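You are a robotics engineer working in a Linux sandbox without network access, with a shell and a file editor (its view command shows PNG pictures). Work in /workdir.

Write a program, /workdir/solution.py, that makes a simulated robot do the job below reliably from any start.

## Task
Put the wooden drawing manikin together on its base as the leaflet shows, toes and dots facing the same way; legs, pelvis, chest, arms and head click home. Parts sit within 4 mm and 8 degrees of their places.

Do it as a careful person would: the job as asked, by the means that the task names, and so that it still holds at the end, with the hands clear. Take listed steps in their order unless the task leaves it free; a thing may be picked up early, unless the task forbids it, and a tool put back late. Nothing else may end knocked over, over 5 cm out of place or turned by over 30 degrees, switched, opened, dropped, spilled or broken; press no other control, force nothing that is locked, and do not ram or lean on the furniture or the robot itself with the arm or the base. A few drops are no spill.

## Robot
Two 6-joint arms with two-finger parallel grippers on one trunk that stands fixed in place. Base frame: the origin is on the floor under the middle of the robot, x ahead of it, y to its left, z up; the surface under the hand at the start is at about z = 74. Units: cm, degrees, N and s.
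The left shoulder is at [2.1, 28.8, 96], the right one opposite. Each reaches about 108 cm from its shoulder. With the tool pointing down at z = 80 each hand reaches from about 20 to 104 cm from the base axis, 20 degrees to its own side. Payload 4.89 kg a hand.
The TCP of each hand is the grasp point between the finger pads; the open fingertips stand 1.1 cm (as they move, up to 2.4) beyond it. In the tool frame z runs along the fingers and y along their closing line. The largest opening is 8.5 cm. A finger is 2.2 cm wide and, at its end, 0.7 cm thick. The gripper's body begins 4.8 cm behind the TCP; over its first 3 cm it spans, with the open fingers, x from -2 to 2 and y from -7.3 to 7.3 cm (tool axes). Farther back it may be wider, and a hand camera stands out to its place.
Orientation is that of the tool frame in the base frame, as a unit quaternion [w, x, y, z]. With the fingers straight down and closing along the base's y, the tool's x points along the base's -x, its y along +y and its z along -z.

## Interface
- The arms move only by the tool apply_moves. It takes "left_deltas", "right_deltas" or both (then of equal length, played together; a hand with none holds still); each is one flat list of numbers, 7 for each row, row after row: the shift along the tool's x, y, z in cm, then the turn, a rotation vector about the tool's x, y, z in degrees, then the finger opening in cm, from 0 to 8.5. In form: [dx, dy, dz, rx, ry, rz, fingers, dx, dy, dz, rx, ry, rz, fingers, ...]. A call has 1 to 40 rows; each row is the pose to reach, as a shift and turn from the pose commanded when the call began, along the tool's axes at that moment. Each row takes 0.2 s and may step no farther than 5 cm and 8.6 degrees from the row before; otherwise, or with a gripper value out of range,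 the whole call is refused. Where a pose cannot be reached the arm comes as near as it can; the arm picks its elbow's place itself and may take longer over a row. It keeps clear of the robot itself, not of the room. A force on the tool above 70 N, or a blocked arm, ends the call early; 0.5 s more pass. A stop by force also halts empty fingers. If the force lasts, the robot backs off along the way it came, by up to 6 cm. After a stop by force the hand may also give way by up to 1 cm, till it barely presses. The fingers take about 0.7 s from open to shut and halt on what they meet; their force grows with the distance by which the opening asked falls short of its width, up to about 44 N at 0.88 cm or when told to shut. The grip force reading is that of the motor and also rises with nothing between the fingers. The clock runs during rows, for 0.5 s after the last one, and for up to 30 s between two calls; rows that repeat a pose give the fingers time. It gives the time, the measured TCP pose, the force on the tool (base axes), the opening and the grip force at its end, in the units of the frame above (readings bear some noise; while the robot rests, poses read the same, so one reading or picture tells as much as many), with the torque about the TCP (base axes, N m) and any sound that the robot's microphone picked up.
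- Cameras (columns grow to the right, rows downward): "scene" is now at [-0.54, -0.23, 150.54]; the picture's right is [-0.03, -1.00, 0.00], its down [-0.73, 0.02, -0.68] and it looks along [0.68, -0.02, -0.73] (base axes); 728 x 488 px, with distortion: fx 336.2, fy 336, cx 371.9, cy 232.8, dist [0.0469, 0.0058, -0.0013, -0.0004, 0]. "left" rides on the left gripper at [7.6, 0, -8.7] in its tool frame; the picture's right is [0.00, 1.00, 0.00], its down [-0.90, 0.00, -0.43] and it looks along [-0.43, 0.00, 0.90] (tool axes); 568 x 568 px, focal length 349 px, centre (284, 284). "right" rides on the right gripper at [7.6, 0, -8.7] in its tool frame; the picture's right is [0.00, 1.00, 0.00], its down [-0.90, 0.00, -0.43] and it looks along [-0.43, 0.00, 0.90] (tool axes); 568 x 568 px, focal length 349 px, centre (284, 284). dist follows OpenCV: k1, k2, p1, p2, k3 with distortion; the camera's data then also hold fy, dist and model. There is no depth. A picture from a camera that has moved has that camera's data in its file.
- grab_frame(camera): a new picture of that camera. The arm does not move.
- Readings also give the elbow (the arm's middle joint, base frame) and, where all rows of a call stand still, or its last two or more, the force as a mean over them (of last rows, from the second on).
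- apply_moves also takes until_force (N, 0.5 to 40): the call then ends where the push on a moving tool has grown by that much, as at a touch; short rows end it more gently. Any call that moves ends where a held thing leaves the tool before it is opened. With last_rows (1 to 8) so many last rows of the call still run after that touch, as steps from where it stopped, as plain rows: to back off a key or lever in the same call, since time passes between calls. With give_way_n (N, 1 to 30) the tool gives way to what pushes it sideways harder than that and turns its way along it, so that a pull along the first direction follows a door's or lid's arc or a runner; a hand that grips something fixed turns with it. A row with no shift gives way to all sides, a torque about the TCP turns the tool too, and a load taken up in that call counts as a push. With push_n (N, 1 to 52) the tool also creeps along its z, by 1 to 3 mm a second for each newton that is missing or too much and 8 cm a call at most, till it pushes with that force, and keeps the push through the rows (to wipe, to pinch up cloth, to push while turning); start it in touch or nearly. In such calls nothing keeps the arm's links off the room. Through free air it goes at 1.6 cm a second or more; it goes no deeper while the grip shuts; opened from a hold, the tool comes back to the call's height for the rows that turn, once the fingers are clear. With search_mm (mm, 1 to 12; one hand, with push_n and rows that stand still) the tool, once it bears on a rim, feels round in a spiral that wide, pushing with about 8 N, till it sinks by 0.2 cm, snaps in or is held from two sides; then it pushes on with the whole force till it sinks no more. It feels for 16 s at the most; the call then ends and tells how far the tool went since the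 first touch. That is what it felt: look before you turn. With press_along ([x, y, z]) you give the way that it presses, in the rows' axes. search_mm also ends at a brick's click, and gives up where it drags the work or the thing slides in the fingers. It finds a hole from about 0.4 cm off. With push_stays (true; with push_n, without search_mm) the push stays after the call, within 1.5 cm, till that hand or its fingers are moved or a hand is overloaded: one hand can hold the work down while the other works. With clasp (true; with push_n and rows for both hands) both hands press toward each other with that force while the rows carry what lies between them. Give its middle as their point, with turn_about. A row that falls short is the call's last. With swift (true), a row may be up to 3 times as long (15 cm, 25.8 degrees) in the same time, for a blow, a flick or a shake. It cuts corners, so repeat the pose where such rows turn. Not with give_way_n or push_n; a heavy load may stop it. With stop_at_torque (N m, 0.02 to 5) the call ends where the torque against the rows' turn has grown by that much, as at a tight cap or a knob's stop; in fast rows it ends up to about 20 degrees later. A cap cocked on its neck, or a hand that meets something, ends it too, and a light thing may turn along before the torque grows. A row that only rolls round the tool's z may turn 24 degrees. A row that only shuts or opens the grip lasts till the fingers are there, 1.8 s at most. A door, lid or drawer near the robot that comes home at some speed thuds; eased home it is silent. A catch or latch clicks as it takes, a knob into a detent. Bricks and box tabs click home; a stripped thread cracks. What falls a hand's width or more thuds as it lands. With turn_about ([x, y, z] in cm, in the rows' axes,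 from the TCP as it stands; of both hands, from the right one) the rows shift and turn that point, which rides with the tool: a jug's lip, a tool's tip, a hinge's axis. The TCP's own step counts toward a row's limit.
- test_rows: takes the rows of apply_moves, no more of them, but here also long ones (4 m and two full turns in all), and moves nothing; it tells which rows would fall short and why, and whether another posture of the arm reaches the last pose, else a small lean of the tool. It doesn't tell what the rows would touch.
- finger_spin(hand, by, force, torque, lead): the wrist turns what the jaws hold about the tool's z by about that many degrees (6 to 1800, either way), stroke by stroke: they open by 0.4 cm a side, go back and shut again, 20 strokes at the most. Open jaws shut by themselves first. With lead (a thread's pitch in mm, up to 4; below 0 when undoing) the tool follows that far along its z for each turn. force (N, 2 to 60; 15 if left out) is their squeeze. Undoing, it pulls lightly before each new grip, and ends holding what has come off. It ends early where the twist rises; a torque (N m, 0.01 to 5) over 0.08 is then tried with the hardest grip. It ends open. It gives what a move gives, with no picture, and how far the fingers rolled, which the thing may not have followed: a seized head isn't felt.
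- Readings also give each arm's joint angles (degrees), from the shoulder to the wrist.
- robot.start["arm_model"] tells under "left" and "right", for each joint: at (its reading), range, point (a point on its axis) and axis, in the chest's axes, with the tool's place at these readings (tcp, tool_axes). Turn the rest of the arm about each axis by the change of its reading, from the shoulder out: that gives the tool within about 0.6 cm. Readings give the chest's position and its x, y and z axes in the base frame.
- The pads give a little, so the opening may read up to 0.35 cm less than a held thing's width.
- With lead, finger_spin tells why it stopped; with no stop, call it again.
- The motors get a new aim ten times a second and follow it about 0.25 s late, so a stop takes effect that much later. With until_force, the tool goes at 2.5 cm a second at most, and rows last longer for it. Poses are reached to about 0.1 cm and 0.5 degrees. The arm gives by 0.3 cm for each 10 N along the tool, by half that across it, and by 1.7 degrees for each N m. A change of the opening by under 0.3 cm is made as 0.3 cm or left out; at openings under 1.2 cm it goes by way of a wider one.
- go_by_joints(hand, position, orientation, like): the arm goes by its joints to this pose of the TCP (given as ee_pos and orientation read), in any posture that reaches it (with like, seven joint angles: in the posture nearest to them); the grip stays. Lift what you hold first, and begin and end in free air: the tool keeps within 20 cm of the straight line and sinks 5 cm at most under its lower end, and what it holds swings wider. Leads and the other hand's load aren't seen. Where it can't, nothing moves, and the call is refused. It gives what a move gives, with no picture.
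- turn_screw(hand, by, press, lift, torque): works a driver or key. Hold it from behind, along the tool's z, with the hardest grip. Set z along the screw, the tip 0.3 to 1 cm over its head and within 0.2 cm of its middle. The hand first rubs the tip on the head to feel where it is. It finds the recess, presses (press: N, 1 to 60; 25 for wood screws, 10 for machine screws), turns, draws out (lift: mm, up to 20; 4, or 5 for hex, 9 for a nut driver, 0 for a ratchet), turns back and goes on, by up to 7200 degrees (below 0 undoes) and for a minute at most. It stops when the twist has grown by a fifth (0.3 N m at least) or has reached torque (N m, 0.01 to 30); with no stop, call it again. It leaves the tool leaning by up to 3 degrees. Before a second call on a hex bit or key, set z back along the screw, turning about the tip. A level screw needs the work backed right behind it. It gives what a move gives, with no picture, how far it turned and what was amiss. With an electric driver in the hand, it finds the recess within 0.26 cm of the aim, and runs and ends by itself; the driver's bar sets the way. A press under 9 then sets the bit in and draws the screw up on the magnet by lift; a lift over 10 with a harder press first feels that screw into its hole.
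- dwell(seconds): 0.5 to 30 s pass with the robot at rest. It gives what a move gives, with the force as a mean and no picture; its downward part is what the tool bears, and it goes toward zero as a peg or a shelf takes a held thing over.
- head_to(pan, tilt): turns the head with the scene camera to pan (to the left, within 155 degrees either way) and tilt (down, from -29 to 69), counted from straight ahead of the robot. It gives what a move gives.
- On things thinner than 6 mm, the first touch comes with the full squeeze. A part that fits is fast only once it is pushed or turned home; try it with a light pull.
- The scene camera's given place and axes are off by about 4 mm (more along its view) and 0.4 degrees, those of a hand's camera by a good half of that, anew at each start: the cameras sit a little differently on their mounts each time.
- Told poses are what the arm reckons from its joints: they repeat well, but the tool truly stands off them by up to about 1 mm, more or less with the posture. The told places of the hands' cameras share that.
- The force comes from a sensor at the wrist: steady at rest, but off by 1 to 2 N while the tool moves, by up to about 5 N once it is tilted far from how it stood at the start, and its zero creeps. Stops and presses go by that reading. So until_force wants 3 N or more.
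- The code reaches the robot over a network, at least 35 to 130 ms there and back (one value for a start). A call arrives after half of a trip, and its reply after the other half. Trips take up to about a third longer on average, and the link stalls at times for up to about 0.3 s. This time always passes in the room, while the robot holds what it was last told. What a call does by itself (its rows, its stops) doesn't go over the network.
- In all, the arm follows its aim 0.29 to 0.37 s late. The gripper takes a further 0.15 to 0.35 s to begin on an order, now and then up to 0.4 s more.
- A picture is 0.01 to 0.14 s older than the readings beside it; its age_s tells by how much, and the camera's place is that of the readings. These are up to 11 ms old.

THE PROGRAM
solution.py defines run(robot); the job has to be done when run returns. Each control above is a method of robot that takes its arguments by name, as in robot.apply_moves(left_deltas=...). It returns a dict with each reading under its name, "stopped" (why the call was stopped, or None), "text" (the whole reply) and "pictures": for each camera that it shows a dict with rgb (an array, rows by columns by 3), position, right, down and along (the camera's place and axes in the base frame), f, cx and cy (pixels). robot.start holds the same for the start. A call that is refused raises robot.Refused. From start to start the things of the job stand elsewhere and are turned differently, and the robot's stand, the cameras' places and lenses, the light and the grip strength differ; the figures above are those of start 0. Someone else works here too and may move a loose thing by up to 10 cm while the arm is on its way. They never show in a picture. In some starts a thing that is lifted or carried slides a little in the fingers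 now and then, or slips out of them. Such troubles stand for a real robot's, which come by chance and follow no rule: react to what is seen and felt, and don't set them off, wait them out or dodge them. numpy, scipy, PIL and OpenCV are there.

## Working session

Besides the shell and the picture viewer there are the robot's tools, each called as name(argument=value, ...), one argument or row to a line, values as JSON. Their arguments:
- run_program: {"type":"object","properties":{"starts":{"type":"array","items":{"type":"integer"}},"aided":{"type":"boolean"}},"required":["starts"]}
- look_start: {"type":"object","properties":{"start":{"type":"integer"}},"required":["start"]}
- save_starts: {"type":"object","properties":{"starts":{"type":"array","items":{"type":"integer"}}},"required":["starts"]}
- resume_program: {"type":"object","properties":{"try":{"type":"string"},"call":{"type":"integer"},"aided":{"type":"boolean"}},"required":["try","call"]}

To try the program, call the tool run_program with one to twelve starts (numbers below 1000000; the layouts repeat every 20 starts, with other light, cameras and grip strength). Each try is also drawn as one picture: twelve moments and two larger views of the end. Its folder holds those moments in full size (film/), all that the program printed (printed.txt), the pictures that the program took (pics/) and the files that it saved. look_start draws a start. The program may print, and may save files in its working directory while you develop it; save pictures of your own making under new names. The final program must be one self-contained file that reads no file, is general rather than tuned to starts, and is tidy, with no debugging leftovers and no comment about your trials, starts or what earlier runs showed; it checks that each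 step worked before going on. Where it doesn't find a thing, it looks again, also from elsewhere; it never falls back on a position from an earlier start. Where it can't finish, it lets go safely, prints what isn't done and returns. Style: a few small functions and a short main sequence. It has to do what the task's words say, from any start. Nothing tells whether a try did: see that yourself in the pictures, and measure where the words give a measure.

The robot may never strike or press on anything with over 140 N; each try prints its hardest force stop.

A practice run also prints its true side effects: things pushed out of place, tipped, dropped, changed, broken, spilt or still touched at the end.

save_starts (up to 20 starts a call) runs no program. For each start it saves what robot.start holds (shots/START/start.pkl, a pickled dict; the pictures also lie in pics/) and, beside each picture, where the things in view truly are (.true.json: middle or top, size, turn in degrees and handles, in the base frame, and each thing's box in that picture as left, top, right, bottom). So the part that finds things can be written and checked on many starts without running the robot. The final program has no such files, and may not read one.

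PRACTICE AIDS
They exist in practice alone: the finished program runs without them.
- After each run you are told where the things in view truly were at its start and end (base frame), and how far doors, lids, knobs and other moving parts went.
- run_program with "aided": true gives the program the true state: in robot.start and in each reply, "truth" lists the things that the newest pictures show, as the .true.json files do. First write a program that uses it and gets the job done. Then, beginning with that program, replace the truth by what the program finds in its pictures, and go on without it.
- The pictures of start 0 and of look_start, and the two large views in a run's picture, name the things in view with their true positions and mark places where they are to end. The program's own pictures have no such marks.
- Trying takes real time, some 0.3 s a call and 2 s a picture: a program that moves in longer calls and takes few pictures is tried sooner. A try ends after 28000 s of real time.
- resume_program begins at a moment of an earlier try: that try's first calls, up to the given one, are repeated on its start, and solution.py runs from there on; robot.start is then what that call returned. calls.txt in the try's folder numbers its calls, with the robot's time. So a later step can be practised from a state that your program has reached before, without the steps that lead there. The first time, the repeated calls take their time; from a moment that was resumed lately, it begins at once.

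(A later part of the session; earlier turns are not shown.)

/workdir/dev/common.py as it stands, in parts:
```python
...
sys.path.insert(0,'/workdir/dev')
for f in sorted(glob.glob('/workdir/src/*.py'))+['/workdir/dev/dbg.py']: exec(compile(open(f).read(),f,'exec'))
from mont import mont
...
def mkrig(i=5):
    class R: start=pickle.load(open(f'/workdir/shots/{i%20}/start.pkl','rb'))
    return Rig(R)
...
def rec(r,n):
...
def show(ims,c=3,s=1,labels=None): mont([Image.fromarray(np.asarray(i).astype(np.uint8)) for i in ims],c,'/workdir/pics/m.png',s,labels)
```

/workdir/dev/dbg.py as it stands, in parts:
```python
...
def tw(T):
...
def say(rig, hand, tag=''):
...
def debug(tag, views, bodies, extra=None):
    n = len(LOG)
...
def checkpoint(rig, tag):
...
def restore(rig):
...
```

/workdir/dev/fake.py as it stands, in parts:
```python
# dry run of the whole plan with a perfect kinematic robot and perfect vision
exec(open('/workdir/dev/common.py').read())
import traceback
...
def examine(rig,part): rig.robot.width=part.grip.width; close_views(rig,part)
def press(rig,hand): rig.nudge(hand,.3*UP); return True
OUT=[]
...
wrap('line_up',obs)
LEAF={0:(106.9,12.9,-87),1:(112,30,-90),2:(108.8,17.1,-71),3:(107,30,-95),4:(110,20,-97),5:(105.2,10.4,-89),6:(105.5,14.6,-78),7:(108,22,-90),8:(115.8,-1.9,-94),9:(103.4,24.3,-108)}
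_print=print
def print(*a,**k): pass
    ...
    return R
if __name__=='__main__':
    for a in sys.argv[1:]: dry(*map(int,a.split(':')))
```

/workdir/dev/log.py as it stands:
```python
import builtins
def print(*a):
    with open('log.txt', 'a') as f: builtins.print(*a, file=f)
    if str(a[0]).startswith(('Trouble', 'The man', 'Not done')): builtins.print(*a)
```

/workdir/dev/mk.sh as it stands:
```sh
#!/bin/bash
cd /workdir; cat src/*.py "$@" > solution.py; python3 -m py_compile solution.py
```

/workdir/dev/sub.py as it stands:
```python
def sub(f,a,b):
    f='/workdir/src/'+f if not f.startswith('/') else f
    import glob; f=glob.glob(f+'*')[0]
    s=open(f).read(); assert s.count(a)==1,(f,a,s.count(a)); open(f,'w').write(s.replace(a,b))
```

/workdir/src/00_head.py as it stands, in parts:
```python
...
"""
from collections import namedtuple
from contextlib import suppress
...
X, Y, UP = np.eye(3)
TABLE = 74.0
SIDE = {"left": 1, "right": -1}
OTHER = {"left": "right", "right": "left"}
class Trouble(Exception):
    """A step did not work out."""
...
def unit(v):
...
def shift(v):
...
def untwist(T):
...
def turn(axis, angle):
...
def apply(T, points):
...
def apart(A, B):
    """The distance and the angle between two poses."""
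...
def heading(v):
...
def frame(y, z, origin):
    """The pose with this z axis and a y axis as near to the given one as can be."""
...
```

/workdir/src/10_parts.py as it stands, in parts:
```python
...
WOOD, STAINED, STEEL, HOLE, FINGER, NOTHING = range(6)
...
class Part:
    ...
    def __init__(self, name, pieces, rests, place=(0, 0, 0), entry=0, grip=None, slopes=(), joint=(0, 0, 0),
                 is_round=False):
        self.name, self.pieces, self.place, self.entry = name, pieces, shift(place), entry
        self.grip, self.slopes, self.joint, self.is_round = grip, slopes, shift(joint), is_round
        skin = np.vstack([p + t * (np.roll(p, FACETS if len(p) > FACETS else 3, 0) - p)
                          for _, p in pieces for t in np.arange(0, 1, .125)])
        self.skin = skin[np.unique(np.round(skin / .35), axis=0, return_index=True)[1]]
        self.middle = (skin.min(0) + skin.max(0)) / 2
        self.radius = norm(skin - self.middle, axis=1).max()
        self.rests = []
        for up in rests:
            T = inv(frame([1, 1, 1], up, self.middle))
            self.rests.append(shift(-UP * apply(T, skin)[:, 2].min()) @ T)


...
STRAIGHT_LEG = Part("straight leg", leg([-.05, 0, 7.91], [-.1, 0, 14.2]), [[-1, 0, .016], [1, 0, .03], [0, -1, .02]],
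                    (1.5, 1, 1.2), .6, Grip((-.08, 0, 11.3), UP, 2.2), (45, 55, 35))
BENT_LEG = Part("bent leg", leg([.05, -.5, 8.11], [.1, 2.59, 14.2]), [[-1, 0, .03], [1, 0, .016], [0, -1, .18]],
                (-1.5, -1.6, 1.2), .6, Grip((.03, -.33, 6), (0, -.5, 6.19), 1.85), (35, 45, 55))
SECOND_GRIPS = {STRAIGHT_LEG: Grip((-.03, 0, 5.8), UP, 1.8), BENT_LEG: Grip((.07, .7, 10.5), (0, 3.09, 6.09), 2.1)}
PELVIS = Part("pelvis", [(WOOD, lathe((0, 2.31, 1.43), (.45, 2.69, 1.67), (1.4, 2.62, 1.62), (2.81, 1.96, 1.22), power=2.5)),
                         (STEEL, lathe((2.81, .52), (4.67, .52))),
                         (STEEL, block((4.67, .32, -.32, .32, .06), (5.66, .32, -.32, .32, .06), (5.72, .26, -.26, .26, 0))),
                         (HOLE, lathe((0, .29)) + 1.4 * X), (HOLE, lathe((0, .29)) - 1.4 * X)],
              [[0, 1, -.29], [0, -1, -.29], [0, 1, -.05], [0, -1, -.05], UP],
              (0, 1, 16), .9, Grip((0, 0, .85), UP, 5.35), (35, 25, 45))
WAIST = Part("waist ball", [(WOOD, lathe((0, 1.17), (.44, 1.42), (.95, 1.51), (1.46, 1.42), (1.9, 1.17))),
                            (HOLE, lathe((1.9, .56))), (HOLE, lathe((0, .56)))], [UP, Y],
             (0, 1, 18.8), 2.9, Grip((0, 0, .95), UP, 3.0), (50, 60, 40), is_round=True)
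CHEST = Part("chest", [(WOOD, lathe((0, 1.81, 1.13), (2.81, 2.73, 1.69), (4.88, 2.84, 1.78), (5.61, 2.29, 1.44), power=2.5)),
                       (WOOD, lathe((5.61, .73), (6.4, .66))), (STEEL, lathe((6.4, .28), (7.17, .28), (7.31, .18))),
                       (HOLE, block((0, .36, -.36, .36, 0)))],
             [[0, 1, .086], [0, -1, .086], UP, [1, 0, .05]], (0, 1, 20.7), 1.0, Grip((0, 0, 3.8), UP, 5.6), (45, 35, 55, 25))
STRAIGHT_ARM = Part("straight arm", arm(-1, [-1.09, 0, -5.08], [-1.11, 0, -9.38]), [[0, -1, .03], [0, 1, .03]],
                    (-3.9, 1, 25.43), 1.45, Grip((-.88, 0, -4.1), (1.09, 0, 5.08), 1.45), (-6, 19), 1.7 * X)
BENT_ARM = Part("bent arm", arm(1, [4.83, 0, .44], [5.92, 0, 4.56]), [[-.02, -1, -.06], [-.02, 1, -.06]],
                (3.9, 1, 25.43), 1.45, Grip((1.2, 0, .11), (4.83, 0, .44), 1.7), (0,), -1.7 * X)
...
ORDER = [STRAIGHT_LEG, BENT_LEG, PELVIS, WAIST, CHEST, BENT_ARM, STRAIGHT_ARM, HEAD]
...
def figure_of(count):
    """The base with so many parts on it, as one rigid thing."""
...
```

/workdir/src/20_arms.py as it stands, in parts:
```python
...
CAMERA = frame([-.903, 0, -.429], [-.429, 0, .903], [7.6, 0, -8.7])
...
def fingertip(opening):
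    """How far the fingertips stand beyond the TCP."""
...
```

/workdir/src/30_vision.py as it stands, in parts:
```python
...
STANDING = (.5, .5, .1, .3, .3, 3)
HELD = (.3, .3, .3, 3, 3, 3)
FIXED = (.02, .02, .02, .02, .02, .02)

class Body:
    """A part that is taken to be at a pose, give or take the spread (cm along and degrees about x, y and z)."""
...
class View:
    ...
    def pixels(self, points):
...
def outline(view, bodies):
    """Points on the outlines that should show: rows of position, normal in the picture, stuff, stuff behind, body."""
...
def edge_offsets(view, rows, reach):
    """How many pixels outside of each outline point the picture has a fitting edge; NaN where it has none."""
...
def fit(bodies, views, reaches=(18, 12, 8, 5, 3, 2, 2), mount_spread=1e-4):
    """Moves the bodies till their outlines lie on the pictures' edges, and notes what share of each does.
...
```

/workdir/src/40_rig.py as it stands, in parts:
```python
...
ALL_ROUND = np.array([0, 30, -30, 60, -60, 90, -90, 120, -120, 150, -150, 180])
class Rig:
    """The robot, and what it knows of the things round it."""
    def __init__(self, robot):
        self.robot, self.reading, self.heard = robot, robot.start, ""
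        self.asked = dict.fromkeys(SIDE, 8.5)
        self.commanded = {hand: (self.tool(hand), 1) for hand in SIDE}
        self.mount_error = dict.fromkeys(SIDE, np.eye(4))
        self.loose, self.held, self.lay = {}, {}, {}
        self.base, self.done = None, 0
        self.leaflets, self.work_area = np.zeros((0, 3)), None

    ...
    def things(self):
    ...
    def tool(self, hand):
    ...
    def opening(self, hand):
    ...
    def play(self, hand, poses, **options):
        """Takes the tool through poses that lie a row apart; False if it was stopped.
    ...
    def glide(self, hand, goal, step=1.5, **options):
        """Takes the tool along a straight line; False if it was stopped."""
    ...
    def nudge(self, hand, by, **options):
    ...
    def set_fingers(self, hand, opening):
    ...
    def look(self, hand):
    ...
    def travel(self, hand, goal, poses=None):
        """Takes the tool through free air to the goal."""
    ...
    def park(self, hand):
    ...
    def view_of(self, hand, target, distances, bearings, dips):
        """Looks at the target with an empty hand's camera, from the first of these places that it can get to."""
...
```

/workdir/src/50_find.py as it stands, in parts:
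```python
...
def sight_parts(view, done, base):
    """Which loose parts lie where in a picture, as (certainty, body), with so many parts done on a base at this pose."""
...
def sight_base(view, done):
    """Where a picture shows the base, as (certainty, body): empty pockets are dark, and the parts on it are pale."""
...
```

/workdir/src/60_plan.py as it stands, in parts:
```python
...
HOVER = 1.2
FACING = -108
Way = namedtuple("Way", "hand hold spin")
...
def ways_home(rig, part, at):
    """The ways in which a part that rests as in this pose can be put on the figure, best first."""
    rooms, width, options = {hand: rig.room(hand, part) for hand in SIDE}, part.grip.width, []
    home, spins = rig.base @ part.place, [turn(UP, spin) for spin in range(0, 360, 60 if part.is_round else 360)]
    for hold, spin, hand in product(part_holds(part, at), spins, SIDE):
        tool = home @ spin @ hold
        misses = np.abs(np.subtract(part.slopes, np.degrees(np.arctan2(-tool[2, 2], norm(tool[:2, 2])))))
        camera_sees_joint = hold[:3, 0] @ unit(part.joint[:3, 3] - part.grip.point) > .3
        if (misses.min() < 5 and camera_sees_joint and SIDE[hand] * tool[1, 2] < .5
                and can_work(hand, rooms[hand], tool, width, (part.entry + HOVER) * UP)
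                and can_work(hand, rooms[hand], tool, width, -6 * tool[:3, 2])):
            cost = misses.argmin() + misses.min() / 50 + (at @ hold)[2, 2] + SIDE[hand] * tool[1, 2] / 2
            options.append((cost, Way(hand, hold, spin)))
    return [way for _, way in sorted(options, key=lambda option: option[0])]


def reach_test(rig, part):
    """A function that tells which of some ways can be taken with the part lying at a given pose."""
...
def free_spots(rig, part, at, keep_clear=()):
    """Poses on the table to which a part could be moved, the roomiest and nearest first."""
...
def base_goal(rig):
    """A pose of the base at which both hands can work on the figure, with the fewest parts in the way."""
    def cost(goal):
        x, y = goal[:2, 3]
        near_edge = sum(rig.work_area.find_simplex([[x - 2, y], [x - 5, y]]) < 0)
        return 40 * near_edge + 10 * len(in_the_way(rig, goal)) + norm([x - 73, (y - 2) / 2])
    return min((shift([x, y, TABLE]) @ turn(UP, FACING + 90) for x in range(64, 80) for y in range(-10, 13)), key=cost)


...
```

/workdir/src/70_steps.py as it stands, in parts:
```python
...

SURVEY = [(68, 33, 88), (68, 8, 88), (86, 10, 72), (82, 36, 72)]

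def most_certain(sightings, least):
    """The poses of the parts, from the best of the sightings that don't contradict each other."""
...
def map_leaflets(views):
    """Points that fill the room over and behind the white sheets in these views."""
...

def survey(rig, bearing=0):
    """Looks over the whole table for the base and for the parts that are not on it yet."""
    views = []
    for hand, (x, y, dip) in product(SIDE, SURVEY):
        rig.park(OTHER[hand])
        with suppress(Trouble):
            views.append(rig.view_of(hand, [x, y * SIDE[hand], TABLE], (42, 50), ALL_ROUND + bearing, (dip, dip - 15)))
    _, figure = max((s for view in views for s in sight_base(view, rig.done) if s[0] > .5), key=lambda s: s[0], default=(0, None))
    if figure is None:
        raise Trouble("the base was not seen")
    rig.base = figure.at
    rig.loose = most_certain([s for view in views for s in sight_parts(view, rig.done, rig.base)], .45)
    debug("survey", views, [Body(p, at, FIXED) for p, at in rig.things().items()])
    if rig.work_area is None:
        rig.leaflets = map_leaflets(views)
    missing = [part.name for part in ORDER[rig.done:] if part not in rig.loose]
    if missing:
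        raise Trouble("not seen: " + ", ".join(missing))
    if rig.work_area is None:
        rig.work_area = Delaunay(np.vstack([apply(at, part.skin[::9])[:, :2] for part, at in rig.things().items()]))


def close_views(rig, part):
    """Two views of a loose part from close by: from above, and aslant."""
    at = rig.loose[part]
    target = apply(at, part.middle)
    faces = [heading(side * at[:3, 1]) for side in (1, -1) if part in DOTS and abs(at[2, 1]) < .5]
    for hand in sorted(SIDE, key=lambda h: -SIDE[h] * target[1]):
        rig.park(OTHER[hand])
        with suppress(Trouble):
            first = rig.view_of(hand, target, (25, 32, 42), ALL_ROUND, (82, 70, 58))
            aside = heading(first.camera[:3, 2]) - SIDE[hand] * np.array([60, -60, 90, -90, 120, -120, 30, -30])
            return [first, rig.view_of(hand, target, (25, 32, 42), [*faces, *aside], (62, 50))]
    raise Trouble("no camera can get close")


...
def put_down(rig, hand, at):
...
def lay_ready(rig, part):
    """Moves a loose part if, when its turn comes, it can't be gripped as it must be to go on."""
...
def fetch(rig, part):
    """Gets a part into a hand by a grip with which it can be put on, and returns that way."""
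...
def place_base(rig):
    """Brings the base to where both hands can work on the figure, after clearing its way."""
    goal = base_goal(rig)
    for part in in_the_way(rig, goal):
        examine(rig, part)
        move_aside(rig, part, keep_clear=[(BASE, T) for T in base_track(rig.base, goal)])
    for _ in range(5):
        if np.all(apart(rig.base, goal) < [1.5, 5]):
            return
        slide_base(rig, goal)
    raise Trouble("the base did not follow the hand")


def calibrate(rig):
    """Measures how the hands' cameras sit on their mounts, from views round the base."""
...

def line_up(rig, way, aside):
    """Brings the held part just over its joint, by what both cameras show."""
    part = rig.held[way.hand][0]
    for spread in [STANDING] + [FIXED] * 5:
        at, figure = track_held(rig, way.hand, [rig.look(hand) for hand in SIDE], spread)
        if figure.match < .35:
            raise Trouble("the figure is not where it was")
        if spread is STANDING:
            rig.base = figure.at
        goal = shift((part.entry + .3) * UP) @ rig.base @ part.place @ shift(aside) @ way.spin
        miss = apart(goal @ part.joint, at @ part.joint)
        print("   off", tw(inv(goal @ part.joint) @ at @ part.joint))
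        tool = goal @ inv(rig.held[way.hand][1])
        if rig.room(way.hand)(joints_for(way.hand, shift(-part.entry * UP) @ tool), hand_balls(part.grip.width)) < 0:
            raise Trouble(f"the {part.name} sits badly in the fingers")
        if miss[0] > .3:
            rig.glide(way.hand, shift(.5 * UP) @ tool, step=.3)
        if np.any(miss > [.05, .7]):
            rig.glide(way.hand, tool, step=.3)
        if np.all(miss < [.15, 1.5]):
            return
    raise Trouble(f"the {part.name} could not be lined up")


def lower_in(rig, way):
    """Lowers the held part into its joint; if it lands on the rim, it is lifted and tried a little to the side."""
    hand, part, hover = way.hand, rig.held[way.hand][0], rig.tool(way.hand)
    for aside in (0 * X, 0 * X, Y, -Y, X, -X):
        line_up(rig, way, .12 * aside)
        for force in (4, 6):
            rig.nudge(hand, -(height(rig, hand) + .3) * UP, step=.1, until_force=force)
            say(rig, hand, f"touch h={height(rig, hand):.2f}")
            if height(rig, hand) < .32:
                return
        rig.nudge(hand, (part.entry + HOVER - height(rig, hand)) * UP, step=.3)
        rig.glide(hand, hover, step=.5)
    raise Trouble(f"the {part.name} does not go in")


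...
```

```bash
cd /workdir && cat > dev/zoom.py <<'E'
# zoom.py RUN half n... : overlays round the joint of the first body
exec(open('/workdir/dev/common.py').read())
def zoomed(v,bodies,c,half,size=500,dots=True):
    c0=v.pixels(c); s=size/(2*half*v.focal/norm(c-v.camera[:3,3]))
    im=cv2.warpAffine(v.rgb.astype(np.uint8),np.array([[s,0,size/2-s*c0[0]],[0,s,size/2-s*c0[1]]]),(size,size),flags=cv2.INTER_CUBIC)
    rows=outline(v,bodies)
    if dots and len(rows):
        for p,o in zip(v.pixels(rows[:,:3]),edge_offsets(v,rows,2)): cv2.circle(im,tuple(int(x) for x in np.round((p-c0)*s+size/2)),1,(0,255,0) if abs(o)<1 else (255,0,0),-1)
    return im
if __name__=='__main__':
    ims=[]
    for n in sys.argv[3:]:
        V,B=rec(sys.argv[1],n); bodies=[Body(p,at,FIXED) for p,_,at in B]
        print(n,[tw(b.at) for b in bodies])
        ims+=[zoomed(v,bodies,(bodies[0].at@bodies[0].part.joint)[:3,3]-UP*.5,float(sys.argv[2]),600) for v in V]
    show(ims,2)
E
python3 dev/zoom.py 015_start3 5 32 34
```

```text
32 ['[69.61 1.32 77.14 | -0.2 -0.2 -20.4]', '[73.00 2.04 74.03 | 0.0 -0.1 -20.0]']
34 ['[70.95 1.14 76.16 | -0.1 -0.1 -20.2]', '[72.99 2.04 74.04 | 0.0 -0.1 -20.0]']
```

View /workdir/pics/m.png

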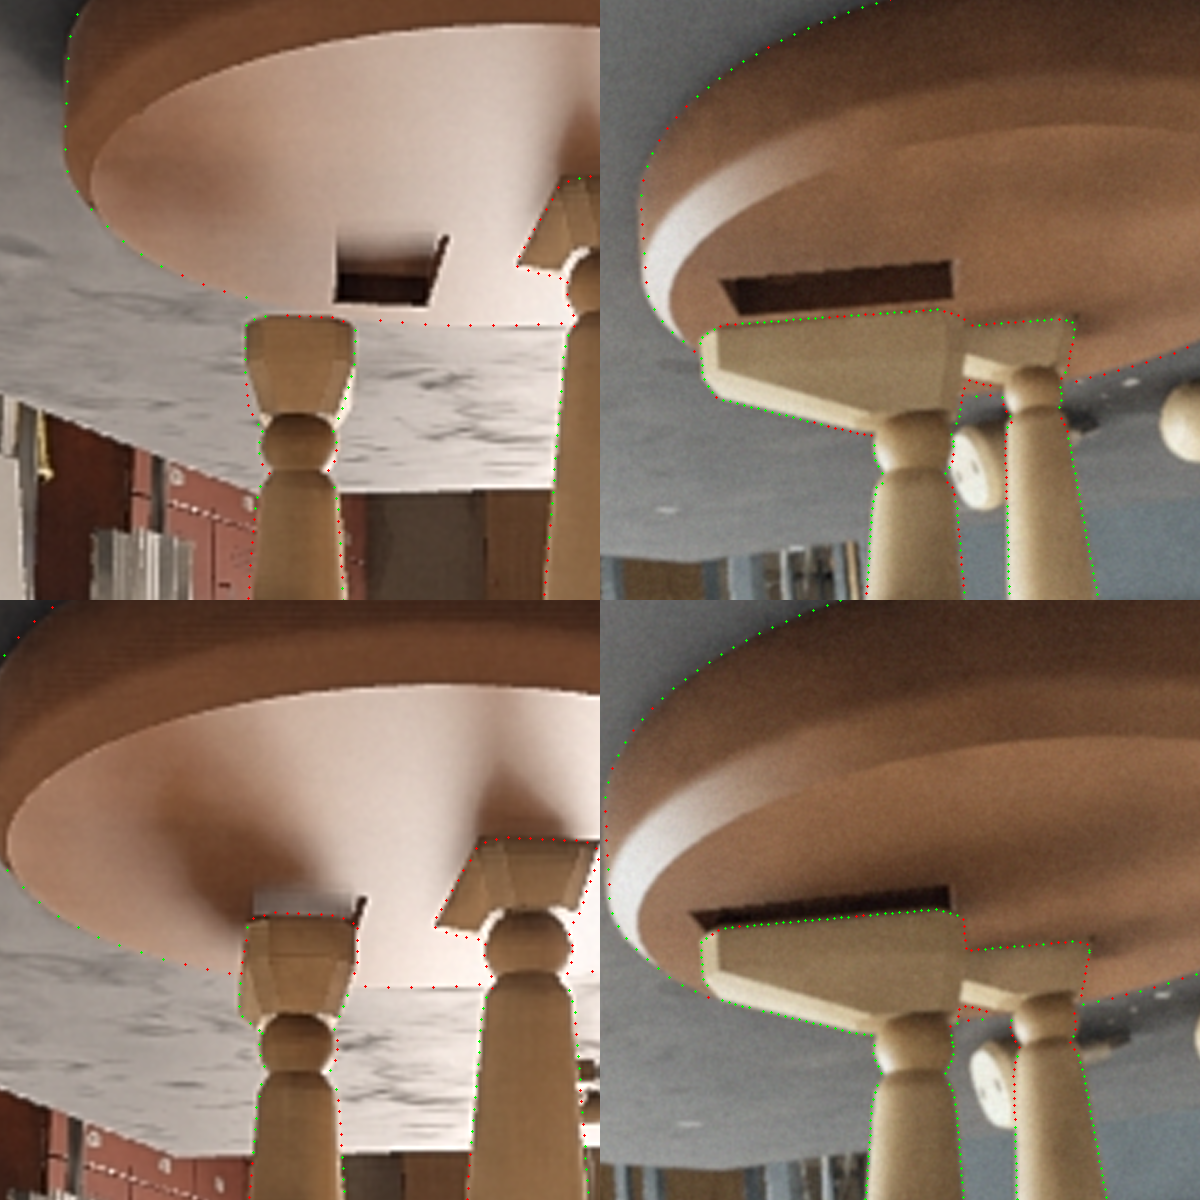

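```bash
cd /workdir && cat > dev/t11.py <<'E'
# refit the line-up records; print held yaw in the tool-independent sense and the figure's pose
exec(open('/workdir/dev/common.py').read())
name=sys.argv[1]
for d in sorted(sum((glob.glob('/workdir/runs/'+a+'*') for a in sys.argv[2:]),[])):
    L=open(d+'/log.txt').read().split('\n'); ns=[int(a.split()[0]) for a,b in zip(L,L[1:]) if ' held '+name in a and ' off ' in b][:6]; ref=None; out=[]
    for n in ns:
        V,B=rec(d.split('/')[-1],n); b=[Body(B[0][0],B[0][2],HELD),Body(B[1][0],B[1][2],STANDING)]
        fit(b,V,(10,6,4,3,2,2))
        mid=apply(b[0].at,b[0].part.grip.point); tool=min((v.camera@inv(CAMERA) for v in V),key=lambda T:norm(T[:3,3]-mid))
        ih=inv(tool)@b[0].at@b[0].part.joint; ref=ih if ref is None else ref; e=untwist(inv(ref)@ih)
        out.append('%.2f,%.2f,%.1f/%.1f (%.0f %.0f)'%(e[0],e[1],np.degrees(e[5]),heading(b[1].at[:3,0]),100*b[0].match,100*b[1].match))
    print(d[-7:],' | '.join(out))
E
python3 dev/t11.py "bent leg" 015; cat > /tmp/p.py <<'E'
import sys,re; sys.path.insert(0,'/workdir/dev')
from sub import sub
sub('30','else -1) > .4]','else -1) > .2]')
sub('30','''    score = slope * np.where(stuff == HOLE, ~brighter, np.where((stuff == STEEL) | (behind != NOTHING), brighter, warmer))
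''','''    yellower = np.clip(np.log((within + 10) / (without + 10)) @ [-1, 2, -1] / .1, 0, 1)
    score = slope * np.select([stuff == HOLE, stuff == STEEL, stuff == STAINED, behind == NOTHING],
                              [~brighter, .6, warmer, np.maximum(warmer, yellower)], np.maximum(brighter, yellower))
''')
E
python3 /tmp/p.py; echo; python3 dev/t11.py "bent leg" 015
```

```text
_start0 -0.00,0.00,-0.0/-19.7 (66 60) | 0.08,-0.03,1.0/-20.3 (69 64)
_start1 0.00,0.00,0.0/-20.6 (68 65) | 0.06,0.00,2.5/-20.3 (60 62) | 0.06,0.00,2.4/-21.1 (59 60) | 0.00,0.00,-0.1/-20.5 (66 63) | 0.05,-0.00,2.1/-20.2 (62 59) | 0.05,0.01,3.1/-20.8 (68 63)
_start2 -0.00,0.00,0.0/-19.3 (61 53) | 0.06,-0.00,1.0/-20.2 (56 55)
_start3 0.00,-0.00,-0.0/-19.5 (66 55) | 0.04,0.00,3.7/-19.9 (74 54) | 0.06,0.01,3.8/-20.0 (73 51) | -0.01,-0.01,-0.0/-19.8 (66 58) | 0.03,0.01,3.8/-19.7 (75 54) | 0.03,0.00,4.0/-19.9 (77 54)

_start0 -0.00,0.00,-0.0/-18.7 (72 69) | -0.02,-0.05,-0.1/-19.5 (71 69)
_start1 0.00,-0.00,-0.0/-19.3 (73 72) | -0.03,-0.01,2.0/-19.9 (73 69) | -0.03,-0.00,2.0/-19.9 (71 66) | 0.00,0.00,0.1/-19.2 (70 70) | -0.03,-0.02,1.2/-19.9 (69 64) | -0.03,-0.00,2.0/-19.8 (76 68)
_start2 0.00,-0.00,0.0/-18.3 (65 63) | -0.02,-0.00,0.8/-18.8 (63 64)
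_start3 0.00,-0.00,-0.0/-18.0 (71 67) | -0.02,-0.01,1.2/-18.3 (81 63) | -0.01,-0.00,1.5/-18.2 (83 62) | -0.02,-0.02,-1.5/-18.0 (64 69) | -0.04,0.00,1.6/-18.3 (83 62) | -0.03,-0.01,1.6/-18.2 (85 63)
```

```bash
cd /workdir && cat > /tmp/p.py <<'E'
import sys,re; sys.path.insert(0,'/workdir/dev')
from sub import sub
sub('10','1.85), (35, 45, 55))','1.85), (45, 35, 55))')
sub('30','''HELD = (.3, .3, .3, 3, 3, 3)
''','''SETTLED = (.2, .2, .1, .3, .3, .5)
HELD = (.3, .3, .3, 2, 2, 2)
''')
p='/workdir/src/70_steps.py'; s=open(p).read()
s=s.replace('SURVEY = [(68, 33, 88), (68, 8, 88), (86, 10, 72), (82, 36, 72)]','''SWEEPS = [[(68, 33, 0, 88), (68, 8, 0, 88), (86, 10, 0, 72), (82, 36, 0, 72)],  # x, y, bearing and dip, for the left hand
          [(68, 54, 30, 80), (66, 16, -70, 70), (80, 0, -70, 65), (90, 24, -30, 72)],
          [(85, 55, 20, 65), (74, 25, 60, 80), (66, 0, 0, 60), (95, 5, 0, 60)]]''')
a=s.index('def survey('); b=s.index('def close_views(')
s=s[:a]+'''def sweep(rig, stops):
    views = []
    for hand, (x, y, bearing, dip) in product(SIDE, stops):
        rig.park(OTHER[hand])
        with suppress(Trouble):
            bearings = ALL_ROUND + bearing * SIDE[hand]
            views.append(rig.view_of(hand, [x, y * SIDE[hand], TABLE], (42, 50), bearings, (dip, dip - 15)))
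    return views


def survey(rig):
    """Looks over the table, from more and more places, till it has seen the base and all loose parts."""
    views, bases, parts = [], [], []
    for stops in SWEEPS:
        new = sweep(rig, stops)
        views += new
        bases += [sighting for view in new for sighting in sight_base(view, rig.done)]
        rig.base = most_certain(bases, .5).get(figure_of(rig.done), rig.base)
        parts += [sighting for view in new for sighting in sight_parts(view, rig.done, rig.base)]
        rig.loose = most_certain(parts, .45)
        debug("survey", new, [Body(p, at, FIXED) for p, at in rig.things().items()])
        if most_certain(bases, .5) and len(most_certain(parts, .6)) + rig.done == len(ORDER):
            break
    if not most_certain(bases, .5):
        raise Trouble("the base was not seen")
    if rig.work_area is None:
        rig.leaflets = map_leaflets(views)
        rig.work_area = Delaunay(np.vstack([apply(at, part.skin[::9])[:, :2] for part, at in rig.things().items()]))


'''+s[b:]
s=s.replace('for spread in [STANDING] + [FIXED] * 5:','for spread in [SETTLED] + [FIXED] * 5:').replace('if spread is STANDING:','if spread is SETTLED:')
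a=s.index('def lower_in(')
s=s[:a]+'''def lower(rig, hand):
    """Lowers the held part till it touches, and returns how far above its place it then is."""
    part, in_hand = rig.held[hand]

    def height():
        return ((rig.tool(hand) @ in_hand - rig.base @ part.place) @ part.joint)[2, 3]

    rig.nudge(hand, -(height() + .3) * UP, step=.1, until_force=4.5)
    say(rig, hand, f"touch h={height():.2f}")
    return height()


def wiggle(rig, hand):
    """Turns and shifts the held part a little to and fro, under a light push."""
    part, in_hand = rig.held[hand]
    joint = shift((rig.tool(hand) @ in_hand @ part.joint)[:3, 3])
    sways = [shift([.1 * np.sin(2 * a), .1 * np.sin(3 * a), -.1]) @ turn(UP, 3.5 * np.sin(a))
             for a in np.linspace(0, 2 * np.pi, 21)]
    rig.play(hand, [joint @ sway @ inv(joint) @ rig.tool(hand) for sway in sways], until_force=9)


def lower_in(rig, way):
    """Gets the held part into its joint; if it stays on the rim, it is lifted and tried a little to the side."""
    hand, part, hover = way.hand, rig.held[way.hand][0], rig.tool(way.hand)
    for aside in (0 * X, 0 * X, Y, -Y, X, -X):
        line_up(rig, way, .12 * aside)
        if lower(rig, hand) < IN_JOINT:
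            return
        wiggle(rig, hand)
        if (height := lower(rig, hand)) < IN_JOINT:
            return
        rig.nudge(hand, (part.entry + HOVER - height) * UP, step=.3)
        rig.glide(hand, hover, step=.5)
    raise Trouble(f"the {part.name} does not go in")


def press(rig, hand):
    """Presses down harder and harder, till there is a click or the fingers slide."""
    start = rig.tool(hand)
    give = -UP - start[:3, 2] * start[2, 2]  # the arm gives twice as much along the tool as across it
    for force in (12, 16, 20, 24, 29, 35):
        if "snap" in rig.heard or rig.tool(hand)[2, 3] < start[2, 3] - .6:
            break
        rig.glide(hand, shift(give / -give[2] * (.3 + .055 * force)) @ start, step=.07, until_force=force)
        say(rig, hand, f"press {force} dz={rig.tool(hand)[2, 3] - start[2, 3]:.2f}")


def press_on_top(rig, hand, part):
    """Presses a part that sits loosely in its joint with the tips of the shut fingers."""
    top = apply(rig.base @ part.place, part.top)
    rig.park(OTHER[hand])
    rig.set_fingers(hand, 0)
    rig.travel(hand, frame(Y, -UP, top + (fingertip(0) + 1.5) * UP))
    if not rig.nudge(hand, -2 * UP, step=.15, until_force=4):
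        press(rig, hand)
    rig.nudge(hand, 3 * UP, step=.5)


def is_seated(rig, part, views):
    """Whether the pictures show the part in its place on the figure."""
    body, figure = Body(part, rig.base @ part.place, HELD), Body(figure_of(ORDER.index(part)), rig.base, STANDING)
    fit([body, figure], views, (8, 5, 3, 2, 2))
    debug("left", views, [body, figure])
    print("   sits", tw(inv(figure.at @ part.place) @ body.at), tw(figure.at))
    if figure.match > .5:
        rig.base = figure.at
    return body.match > .45 and np.all(apart(figure.at @ part.place, body.at) < [.4, 8])


def put_on(rig, part):
    """Fetches a part, stands it over its place, presses it home and lets go."""
    way = fetch(rig, part)
    hand, home = way.hand, rig.base @ part.place
    hover = shift([1.5 * np.sign(part.place[0, 3]), 0, part.entry + HOVER])
    rig.travel(hand, home @ hover @ way.spin @ inv(rig.held[hand][1]))
    across = [heading(rig.tool(hand)[:3, 2]) + s * a for a in (90, 110, 70, 130, 50, 150) for s in (SIDE[hand], -SIDE[hand])]
    rig.view_of(OTHER[hand], (home @ part.joint)[:3, 3] + part.entry * UP, (22, 26, 32), across, (28, 38, 18, 48))
    rig.heard = ""
    lower_in(rig, way)
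    if part is not WAIST and part.name not in SKIP_PRESS:
        press(rig, hand)
    del rig.held[hand]
    rig.set_fingers(hand, rig.opening(hand) + .8)
    rig.nudge(hand, -6 * rig.tool(hand)[:3, 2], step=.6)
    if not is_seated(rig, part, [rig.look(h) for h in SIDE]) and "snap" not in rig.heard:
        raise Trouble(f"the {part.name} did not stay in its place")
    rig.done += 1
    if part is not WAIST and "snap" not in rig.heard:
        press_on_top(rig, hand, part)
        if "snap" not in rig.heard:
            rig.faults.append(f"the {part.name} did not click home")
    rig.park(OTHER[hand])


# ---------------------------------------------------------------- the job

def free_hands(rig):
    """Lays down what the hands hold, and takes them out of the way."""
    for hand in sorted(SIDE, key=lambda h: h in rig.held):
        if hand in rig.held:
            part, in_hand = rig.held[hand]
            reachable, ways = reach_test(rig, part), [Way(hand, inv(in_hand), None)]
            spots = (at for at in free_spots(rig, part, rig.lay[part]) if any(reachable(ways, shift(1.5 * UP) @ at)))
            put_down(rig, hand, next(spots, rig.lay[part]))
        rig.park(hand)


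def build(rig):
    """Puts on the parts that are still loose, in the leaflet's order."""
    if not rig.done:
        place_base(rig)
        calibrate(rig)
    for part in ORDER[rig.done:]:
        checkpoint(rig, part.name)
        if part is PELVIS:  # the hands can still reach across the figure
            for later in list(rig.loose):
                lay_ready(rig, later)
        put_on(rig, part)


def run(robot):
    rig, setbacks = Rig(robot), Counter()
    while rig.done < len(ORDER) and setbacks[rig.done] < 4:
        try:
            free_hands(rig)
            if setbacks or not restore(rig):
                survey(rig)
            build(rig)
        except Trouble as trouble:
            print("Trouble:", trouble)
            setbacks[rig.done] += 1
    free_hands(rig)
    faults = rig.faults + [f"the {part.name} is not on" for part in ORDER[rig.done:]]
    print("Not done: " + "; ".join(faults) if faults else "The manikin is together.")
'''
s=s.replace('def line_up(','IN_JOINT = .32\n\n\ndef line_up(')
open(p,'w').write(s)
sub('40','self.base, self.done = None, 0','self.base, self.done, self.faults = None, 0, []')
sub('00','import namedtuple','import Counter, namedtuple')
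sub('10','''        self.radius =''','''        self.top = skin[skin[:, 2] > skin[:, 2].max() - .01].mean(0)
        self.radius =''')
open('/workdir/dev/dbg.py','a').write('SKIP_PRESS = []\n')
sub('/workdir/dev/fake.py','rig.nudge(hand,.3*UP); return True','rig.nudge(hand,.3*UP); rig.heard="snap"')
sub('/workdir/dev/fake.py','1:(112,30,-90)','1:(112.1,33.9,-88)');sub('/workdir/dev/fake.py','3:(107,30,-95)','3:(108,31.9,-93)')
E
python3 /tmp/p.py; (python3 dev/fake.py 0 1 2 3 4 > /tmp/f1.txt & python3 dev/fake.py 5 6 7 8 9 > /tmp/f2.txt; wait; cat /tmp/f1.txt /tmp/f2.txt | sed 's/([0-9][^)]*)//g');  dev/mk.sh dev/dbg.py dev/log.py
```

```text
0 None [73.  2.] cpu 29 t 662 n 234 minx 60 (edge 57) maxz 115 slide SL:r46 BL:r42 mvP mvC mvSA P:l34 WB:l50 C:l45 BA:r-4 SA:r22 H:r44
1 None [78.  2.] cpu 15 t 688 n 243 minx 64 (edge 68) maxz 113 mvP slide SL:r46 BL:r42 mvC mvSA mvP P:l34 WB:l50 C:l45 BA:r-4 SA:r-8 H:l44
2 None [73.  2.] cpu 14 t 661 n 234 minx 67 (edge 63) maxz 115 slide SL:r46 BL:r42 mvP mvSA mvH P:l34 WB:l50 C:l35 BA:r-4 SA:r22 H:r44
3 None [73.  2.] cpu 18 t 700 n 239 minx 64 (edge 60) maxz 115 slide SL:r46 BL:r42 mvP mvSA mvH P:l34 WB:l50 C:l45 BA:r-4 SA:r22 H:l44
4 None [73.  2.] cpu 19 t 629 n 220 minx 63 (edge 62) maxz 111 slide SL:r46 BL:r42 mvP mvSA P:l29 WB:l50 C:l45 BA:r-4 SA:r-8 H:r44
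5 None [73.  2.] cpu 24 t 725 n 252 minx 59 (edge 57) maxz 115 slide SL:r46 BL:r42 mvP mvC mvSA mvH P:l24 WB:r50 C:l45 BA:r-4 SA:r22 H:l44
6 None [74.  6.] cpu 21 t 626 n 220 minx 62 (edge 60) maxz 110 slide SL:r46 BL:r42 mvP mvSA P:l24 WB:l50 C:l45 BA:r-4 SA:r17 H:l44
7 None [73.  2.] cpu 17 t 667 n 234 minx 59 (edge 58) maxz 115 slide SL:r46 BL:r42 mvC mvSA mvH P:l34 WB:r50 C:l45 BA:r-4 SA:r22 H:r44
8 None [73. -1.] cpu 19 t 661 n 230 minx 62 (edge 61) maxz 111 slide SL:r46 BL:r42 mvP mvC mvSA P:l24 WB:l50 C:l45 BA:r-4 SA:r17 H:r44
9 None [73.  2.] cpu 22 t 670 n 235 minx 62 (edge 58) maxz 111 slide SL:r46 BL:r42 mvP mvSA mvH P:l24 WB:l50 C:l45 BA:r-4 SA:r-8 H:l44
```

```bash
cd /workdir && cat > /tmp/a.py <<'E'
exec(open('/workdir/dev/common.py').read())
for x,y,a in ((73,2,-18),(73,2,-22),(73,2,-14),(66,8,-18),(80,-6,-18),(66,-6,-18),(80,10,-18)):
  rig=mkrig(); rig.base=shift([x,y,74])@turn(UP,a); rig.done=6; p=STRAIGHT_ARM
  print(x,y,a,[(w.hand[0],round(np.degrees(np.arcsin(-(rig.base@w.hold)[2,2])))) for r in p.rests for w in ways_home(rig,p,shift([70,-20,74])@r)])
E
python3 /tmp/a.py
```

```text
73 2 -18 [('r', -3), ('r', -8), ('l', -8), ('l', -3)]
73 2 -22 [('r', -3), ('r', -8), ('l', -8), ('l', -3)]
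73 2 -14 [('r', -3)]
66 8 -18 [('r', -3), ('l', -8), ('l', -3)]
80 -6 -18 [('r', -8)]
66 -6 -18 []
80 10 -18 [('r', -3), ('r', -8)]
```

```bash
cd /workdir && cat > /tmp/p.py <<'E'
import sys,re; sys.path.insert(0,'/workdir/dev')
from sub import sub
sub('10','(-6, 19)','(5, -5)')
sub('60','''        camera_sees_joint = hold[:3, 0] @ unit(part.joint[:3, 3] - part.grip.point) > .3
''','''        camera_sees_figure = hold[0 if part is BENT_ARM else 2, 0] < -.3
''')
sub('60','and camera_sees_joint and','and camera_sees_figure and')
E
python3 /tmp/p.py; python3 /tmp/a.py; (python3 dev/fake.py 0 1 > /tmp/f1.txt & python3 dev/fake.py 5 6  > /tmp/f2.txt; wait; cat /tmp/f1.txt /tmp/f2.txt | sed 's/.*BA/BA/');  dev/mk.sh dev/dbg.py dev/log.py
```

```text
73 2 -18 [('r', 7), ('r', 2), ('r', -3), ('r', -8), ('l', 7), ('l', 2)]
73 2 -22 [('r', 7), ('r', 2), ('r', -3), ('r', -8), ('l', 7), ('l', 2)]
73 2 -14 [('r', -3), ('l', 7)]
66 8 -18 [('r', 7), ('r', 2), ('r', -3), ('l', 7), ('l', 2)]
80 -6 -18 [('r', -8)]
66 -6 -18 []
80 10 -18 [('r', 7), ('r', 2), ('r', -3), ('r', -8), ('l', 7), ('l', 2)]
BA:r-4(22/-90/28) SA:r-8(22/-90/28) H:r44(22/-110/28)
BA:r-4(22/-90/28) SA:r7(22/-90/28) H:l44(22/110/28)
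BA:r-4(22/-90/28) SA:r-8(22/-90/28) H:l44(22/110/28)
BA:r-4(22/-90/28) SA:r7(22/-90/28) H:l44(22/110/28)
```

```bash
cd /workdir && sed -i 's/-6 \* tool\[:3, 2\]/-4 * tool[:3, 2]/' src/60_plan.py && sed -i 's/-6 \* rig.tool(hand)/-4 * rig.tool(hand)/' src/70_steps.py && cat > /tmp/a.py <<'E'
exec(open('/workdir/dev/common.py').read())
for a in (-14,-18,-22,-26,-30,-35):
  out=[]
  for x,y in ((73,2),(66,8),(80,-6),(66,-6),(80,10),(73,-10),(73,14)):
    rig=mkrig(); rig.base=shift([x,y,74])@turn(UP,a); s=''
    for p in (STRAIGHT_LEG,BENT_LEG,PELVIS,CHEST,BENT_ARM,STRAIGHT_ARM):
      rig.done=ORDER.index(p)
      for r in p.rests[:1 if 'leg' in p.name else 2]: s+=str(min(9,len(ways_home(rig,p,shift([70,-20,74])@r))))
      s+='.'
    out.append(s)
  print(a,*out)
E
python3 /tmp/a.py
```

```text
-14 9.9.66.89.50.41. 9.9.66.89.63.42. 9.9.66.88.30.00. 9.9.66.99.60.00. 9.9.66.89.50.42. 9.9.66.88.30.00. 9.9.66.89.61.42.
-18 9.9.66.89.50.42. 9.9.66.89.62.42. 9.9.66.78.40.10. 9.9.66.99.70.00. 9.9.66.89.60.42. 9.9.66.88.40.00. 9.9.66.89.70.41.
-22 9.9.66.89.60.42. 9.9.66.89.73.42. 9.9.66.08.50.40. 9.9.66.99.80.21. 9.9.66.89.70.41. 9.9.66.88.50.00. 9.9.66.89.80.41.
-26 9.9.66.89.70.42. 9.9.66.89.83.41. 9.9.06.08.60.40. 9.9.66.89.80.22. 9.9.56.49.80.40. 9.9.66.88.60.32. 9.9.66.89.91.41.
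-30 9.9.66.89.70.41. 9.9.66.89.83.41. 9.9.06.08.60.40. 9.9.66.89.90.22. 9.9.36.19.90.40. 9.9.66.88.70.31. 9.9.66.89.91.41.
-35 9.9.66.79.80.40. 9.9.66.89.93.41. 9.9.06.08.70.40. 9.9.66.89.90.22. 9.9.06.09.90.40. 9.9.46.08.70.30. 9.9.66.89.90.40.
```

```bash
cd /workdir && sed -i 's/FACING = -108/FACING = -112/; s/for y in range(-10, 13))/for y in range(-3, 15))/; s/(y - 2) \/ 2/(y - 3) \/ 2/' src/60_plan.py && sed -i 's/goal) < \[1.5, 5\]/goal) < [1.5, 3]/' src/70_steps.py && (python3 dev/fake.py 0 1 2 3 4 > /tmp/f1.txt & python3 dev/fake.py 5 6 7 8 9 > /tmp/f2.txt; wait; cat /tmp/f1.txt /tmp/f2.txt | sed 's/([0-9][^)]*)//g');  dev/mk.sh dev/dbg.py dev/log.py
```

```text
0 None [73.  3.] cpu 30 t 666 n 235 minx 60 (edge 57) maxz 111 slide SL:r46 BL:r42 mvP mvC mvSA P:l34 WB:l50 C:l45 BA:r-4 SA:r-8 H:r44
1 None [78.  3.] cpu 17 t 677 n 242 minx 56 (edge 68) maxz 113 mvP slide SL:r46 BL:r42 mvC mvSA mvP P:l34 WB:l50 C:l45 BA:r-4 SA:r7 H:l44
2 None [73.  3.] cpu 14 t 666 n 236 minx 67 (edge 63) maxz 111 slide SL:r46 BL:r42 mvP mvSA mvH P:l34 WB:l50 C:l45 BA:r-4 SA:r-8 H:r44
3 None [73.  3.] cpu 19 t 689 n 237 minx 64 (edge 60) maxz 111 slide SL:r46 BL:r42 mvP mvSA mvH P:l34 WB:l50 C:l45 BA:r-4 SA:r-3 H:l44
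4 None [73.  3.] cpu 15 t 613 n 217 minx 64 (edge 62) maxz 111 slide SL:r46 BL:r42 mvP mvSA P:l29 WB:l50 C:l45 BA:r-4 SA:r-3 H:r44
5 None [73.  3.] cpu 25 t 697 n 247 minx 59 (edge 57) maxz 111 slide SL:r46 BL:r42 mvP mvC mvSA mvH P:l24 WB:r50 C:l45 BA:r-4 SA:r7 H:l44
6 None [74.  6.] cpu 15 t 621 n 218 minx 62 (edge 60) maxz 110 slide SL:r46 BL:r42 mvP mvSA P:l24 WB:l50 C:l45 BA:r-4 SA:r7 H:l44
7 None [73.  3.] cpu 14 t 652 n 231 minx 59 (edge 58) maxz 111 slide SL:r46 BL:r42 mvC mvSA mvH P:l34 WB:r50 C:l45 BA:r-4 SA:r-8 H:r44
8 None [73. -1.] cpu 19 t 652 n 229 minx 62 (edge 61) maxz 111 slide SL:r46 BL:r42 mvP mvC mvSA P:l34 WB:l50 C:l45 BA:r-4 SA:r7 H:r44
9 None [73.  3.] cpu 15 t 652 n 232 minx 62 (edge 58) maxz 111 slide SL:r46 BL:r42 mvP mvSA mvH P:l24 WB:r50 C:l45 BA:r-4 SA:r-8 H:l44
```

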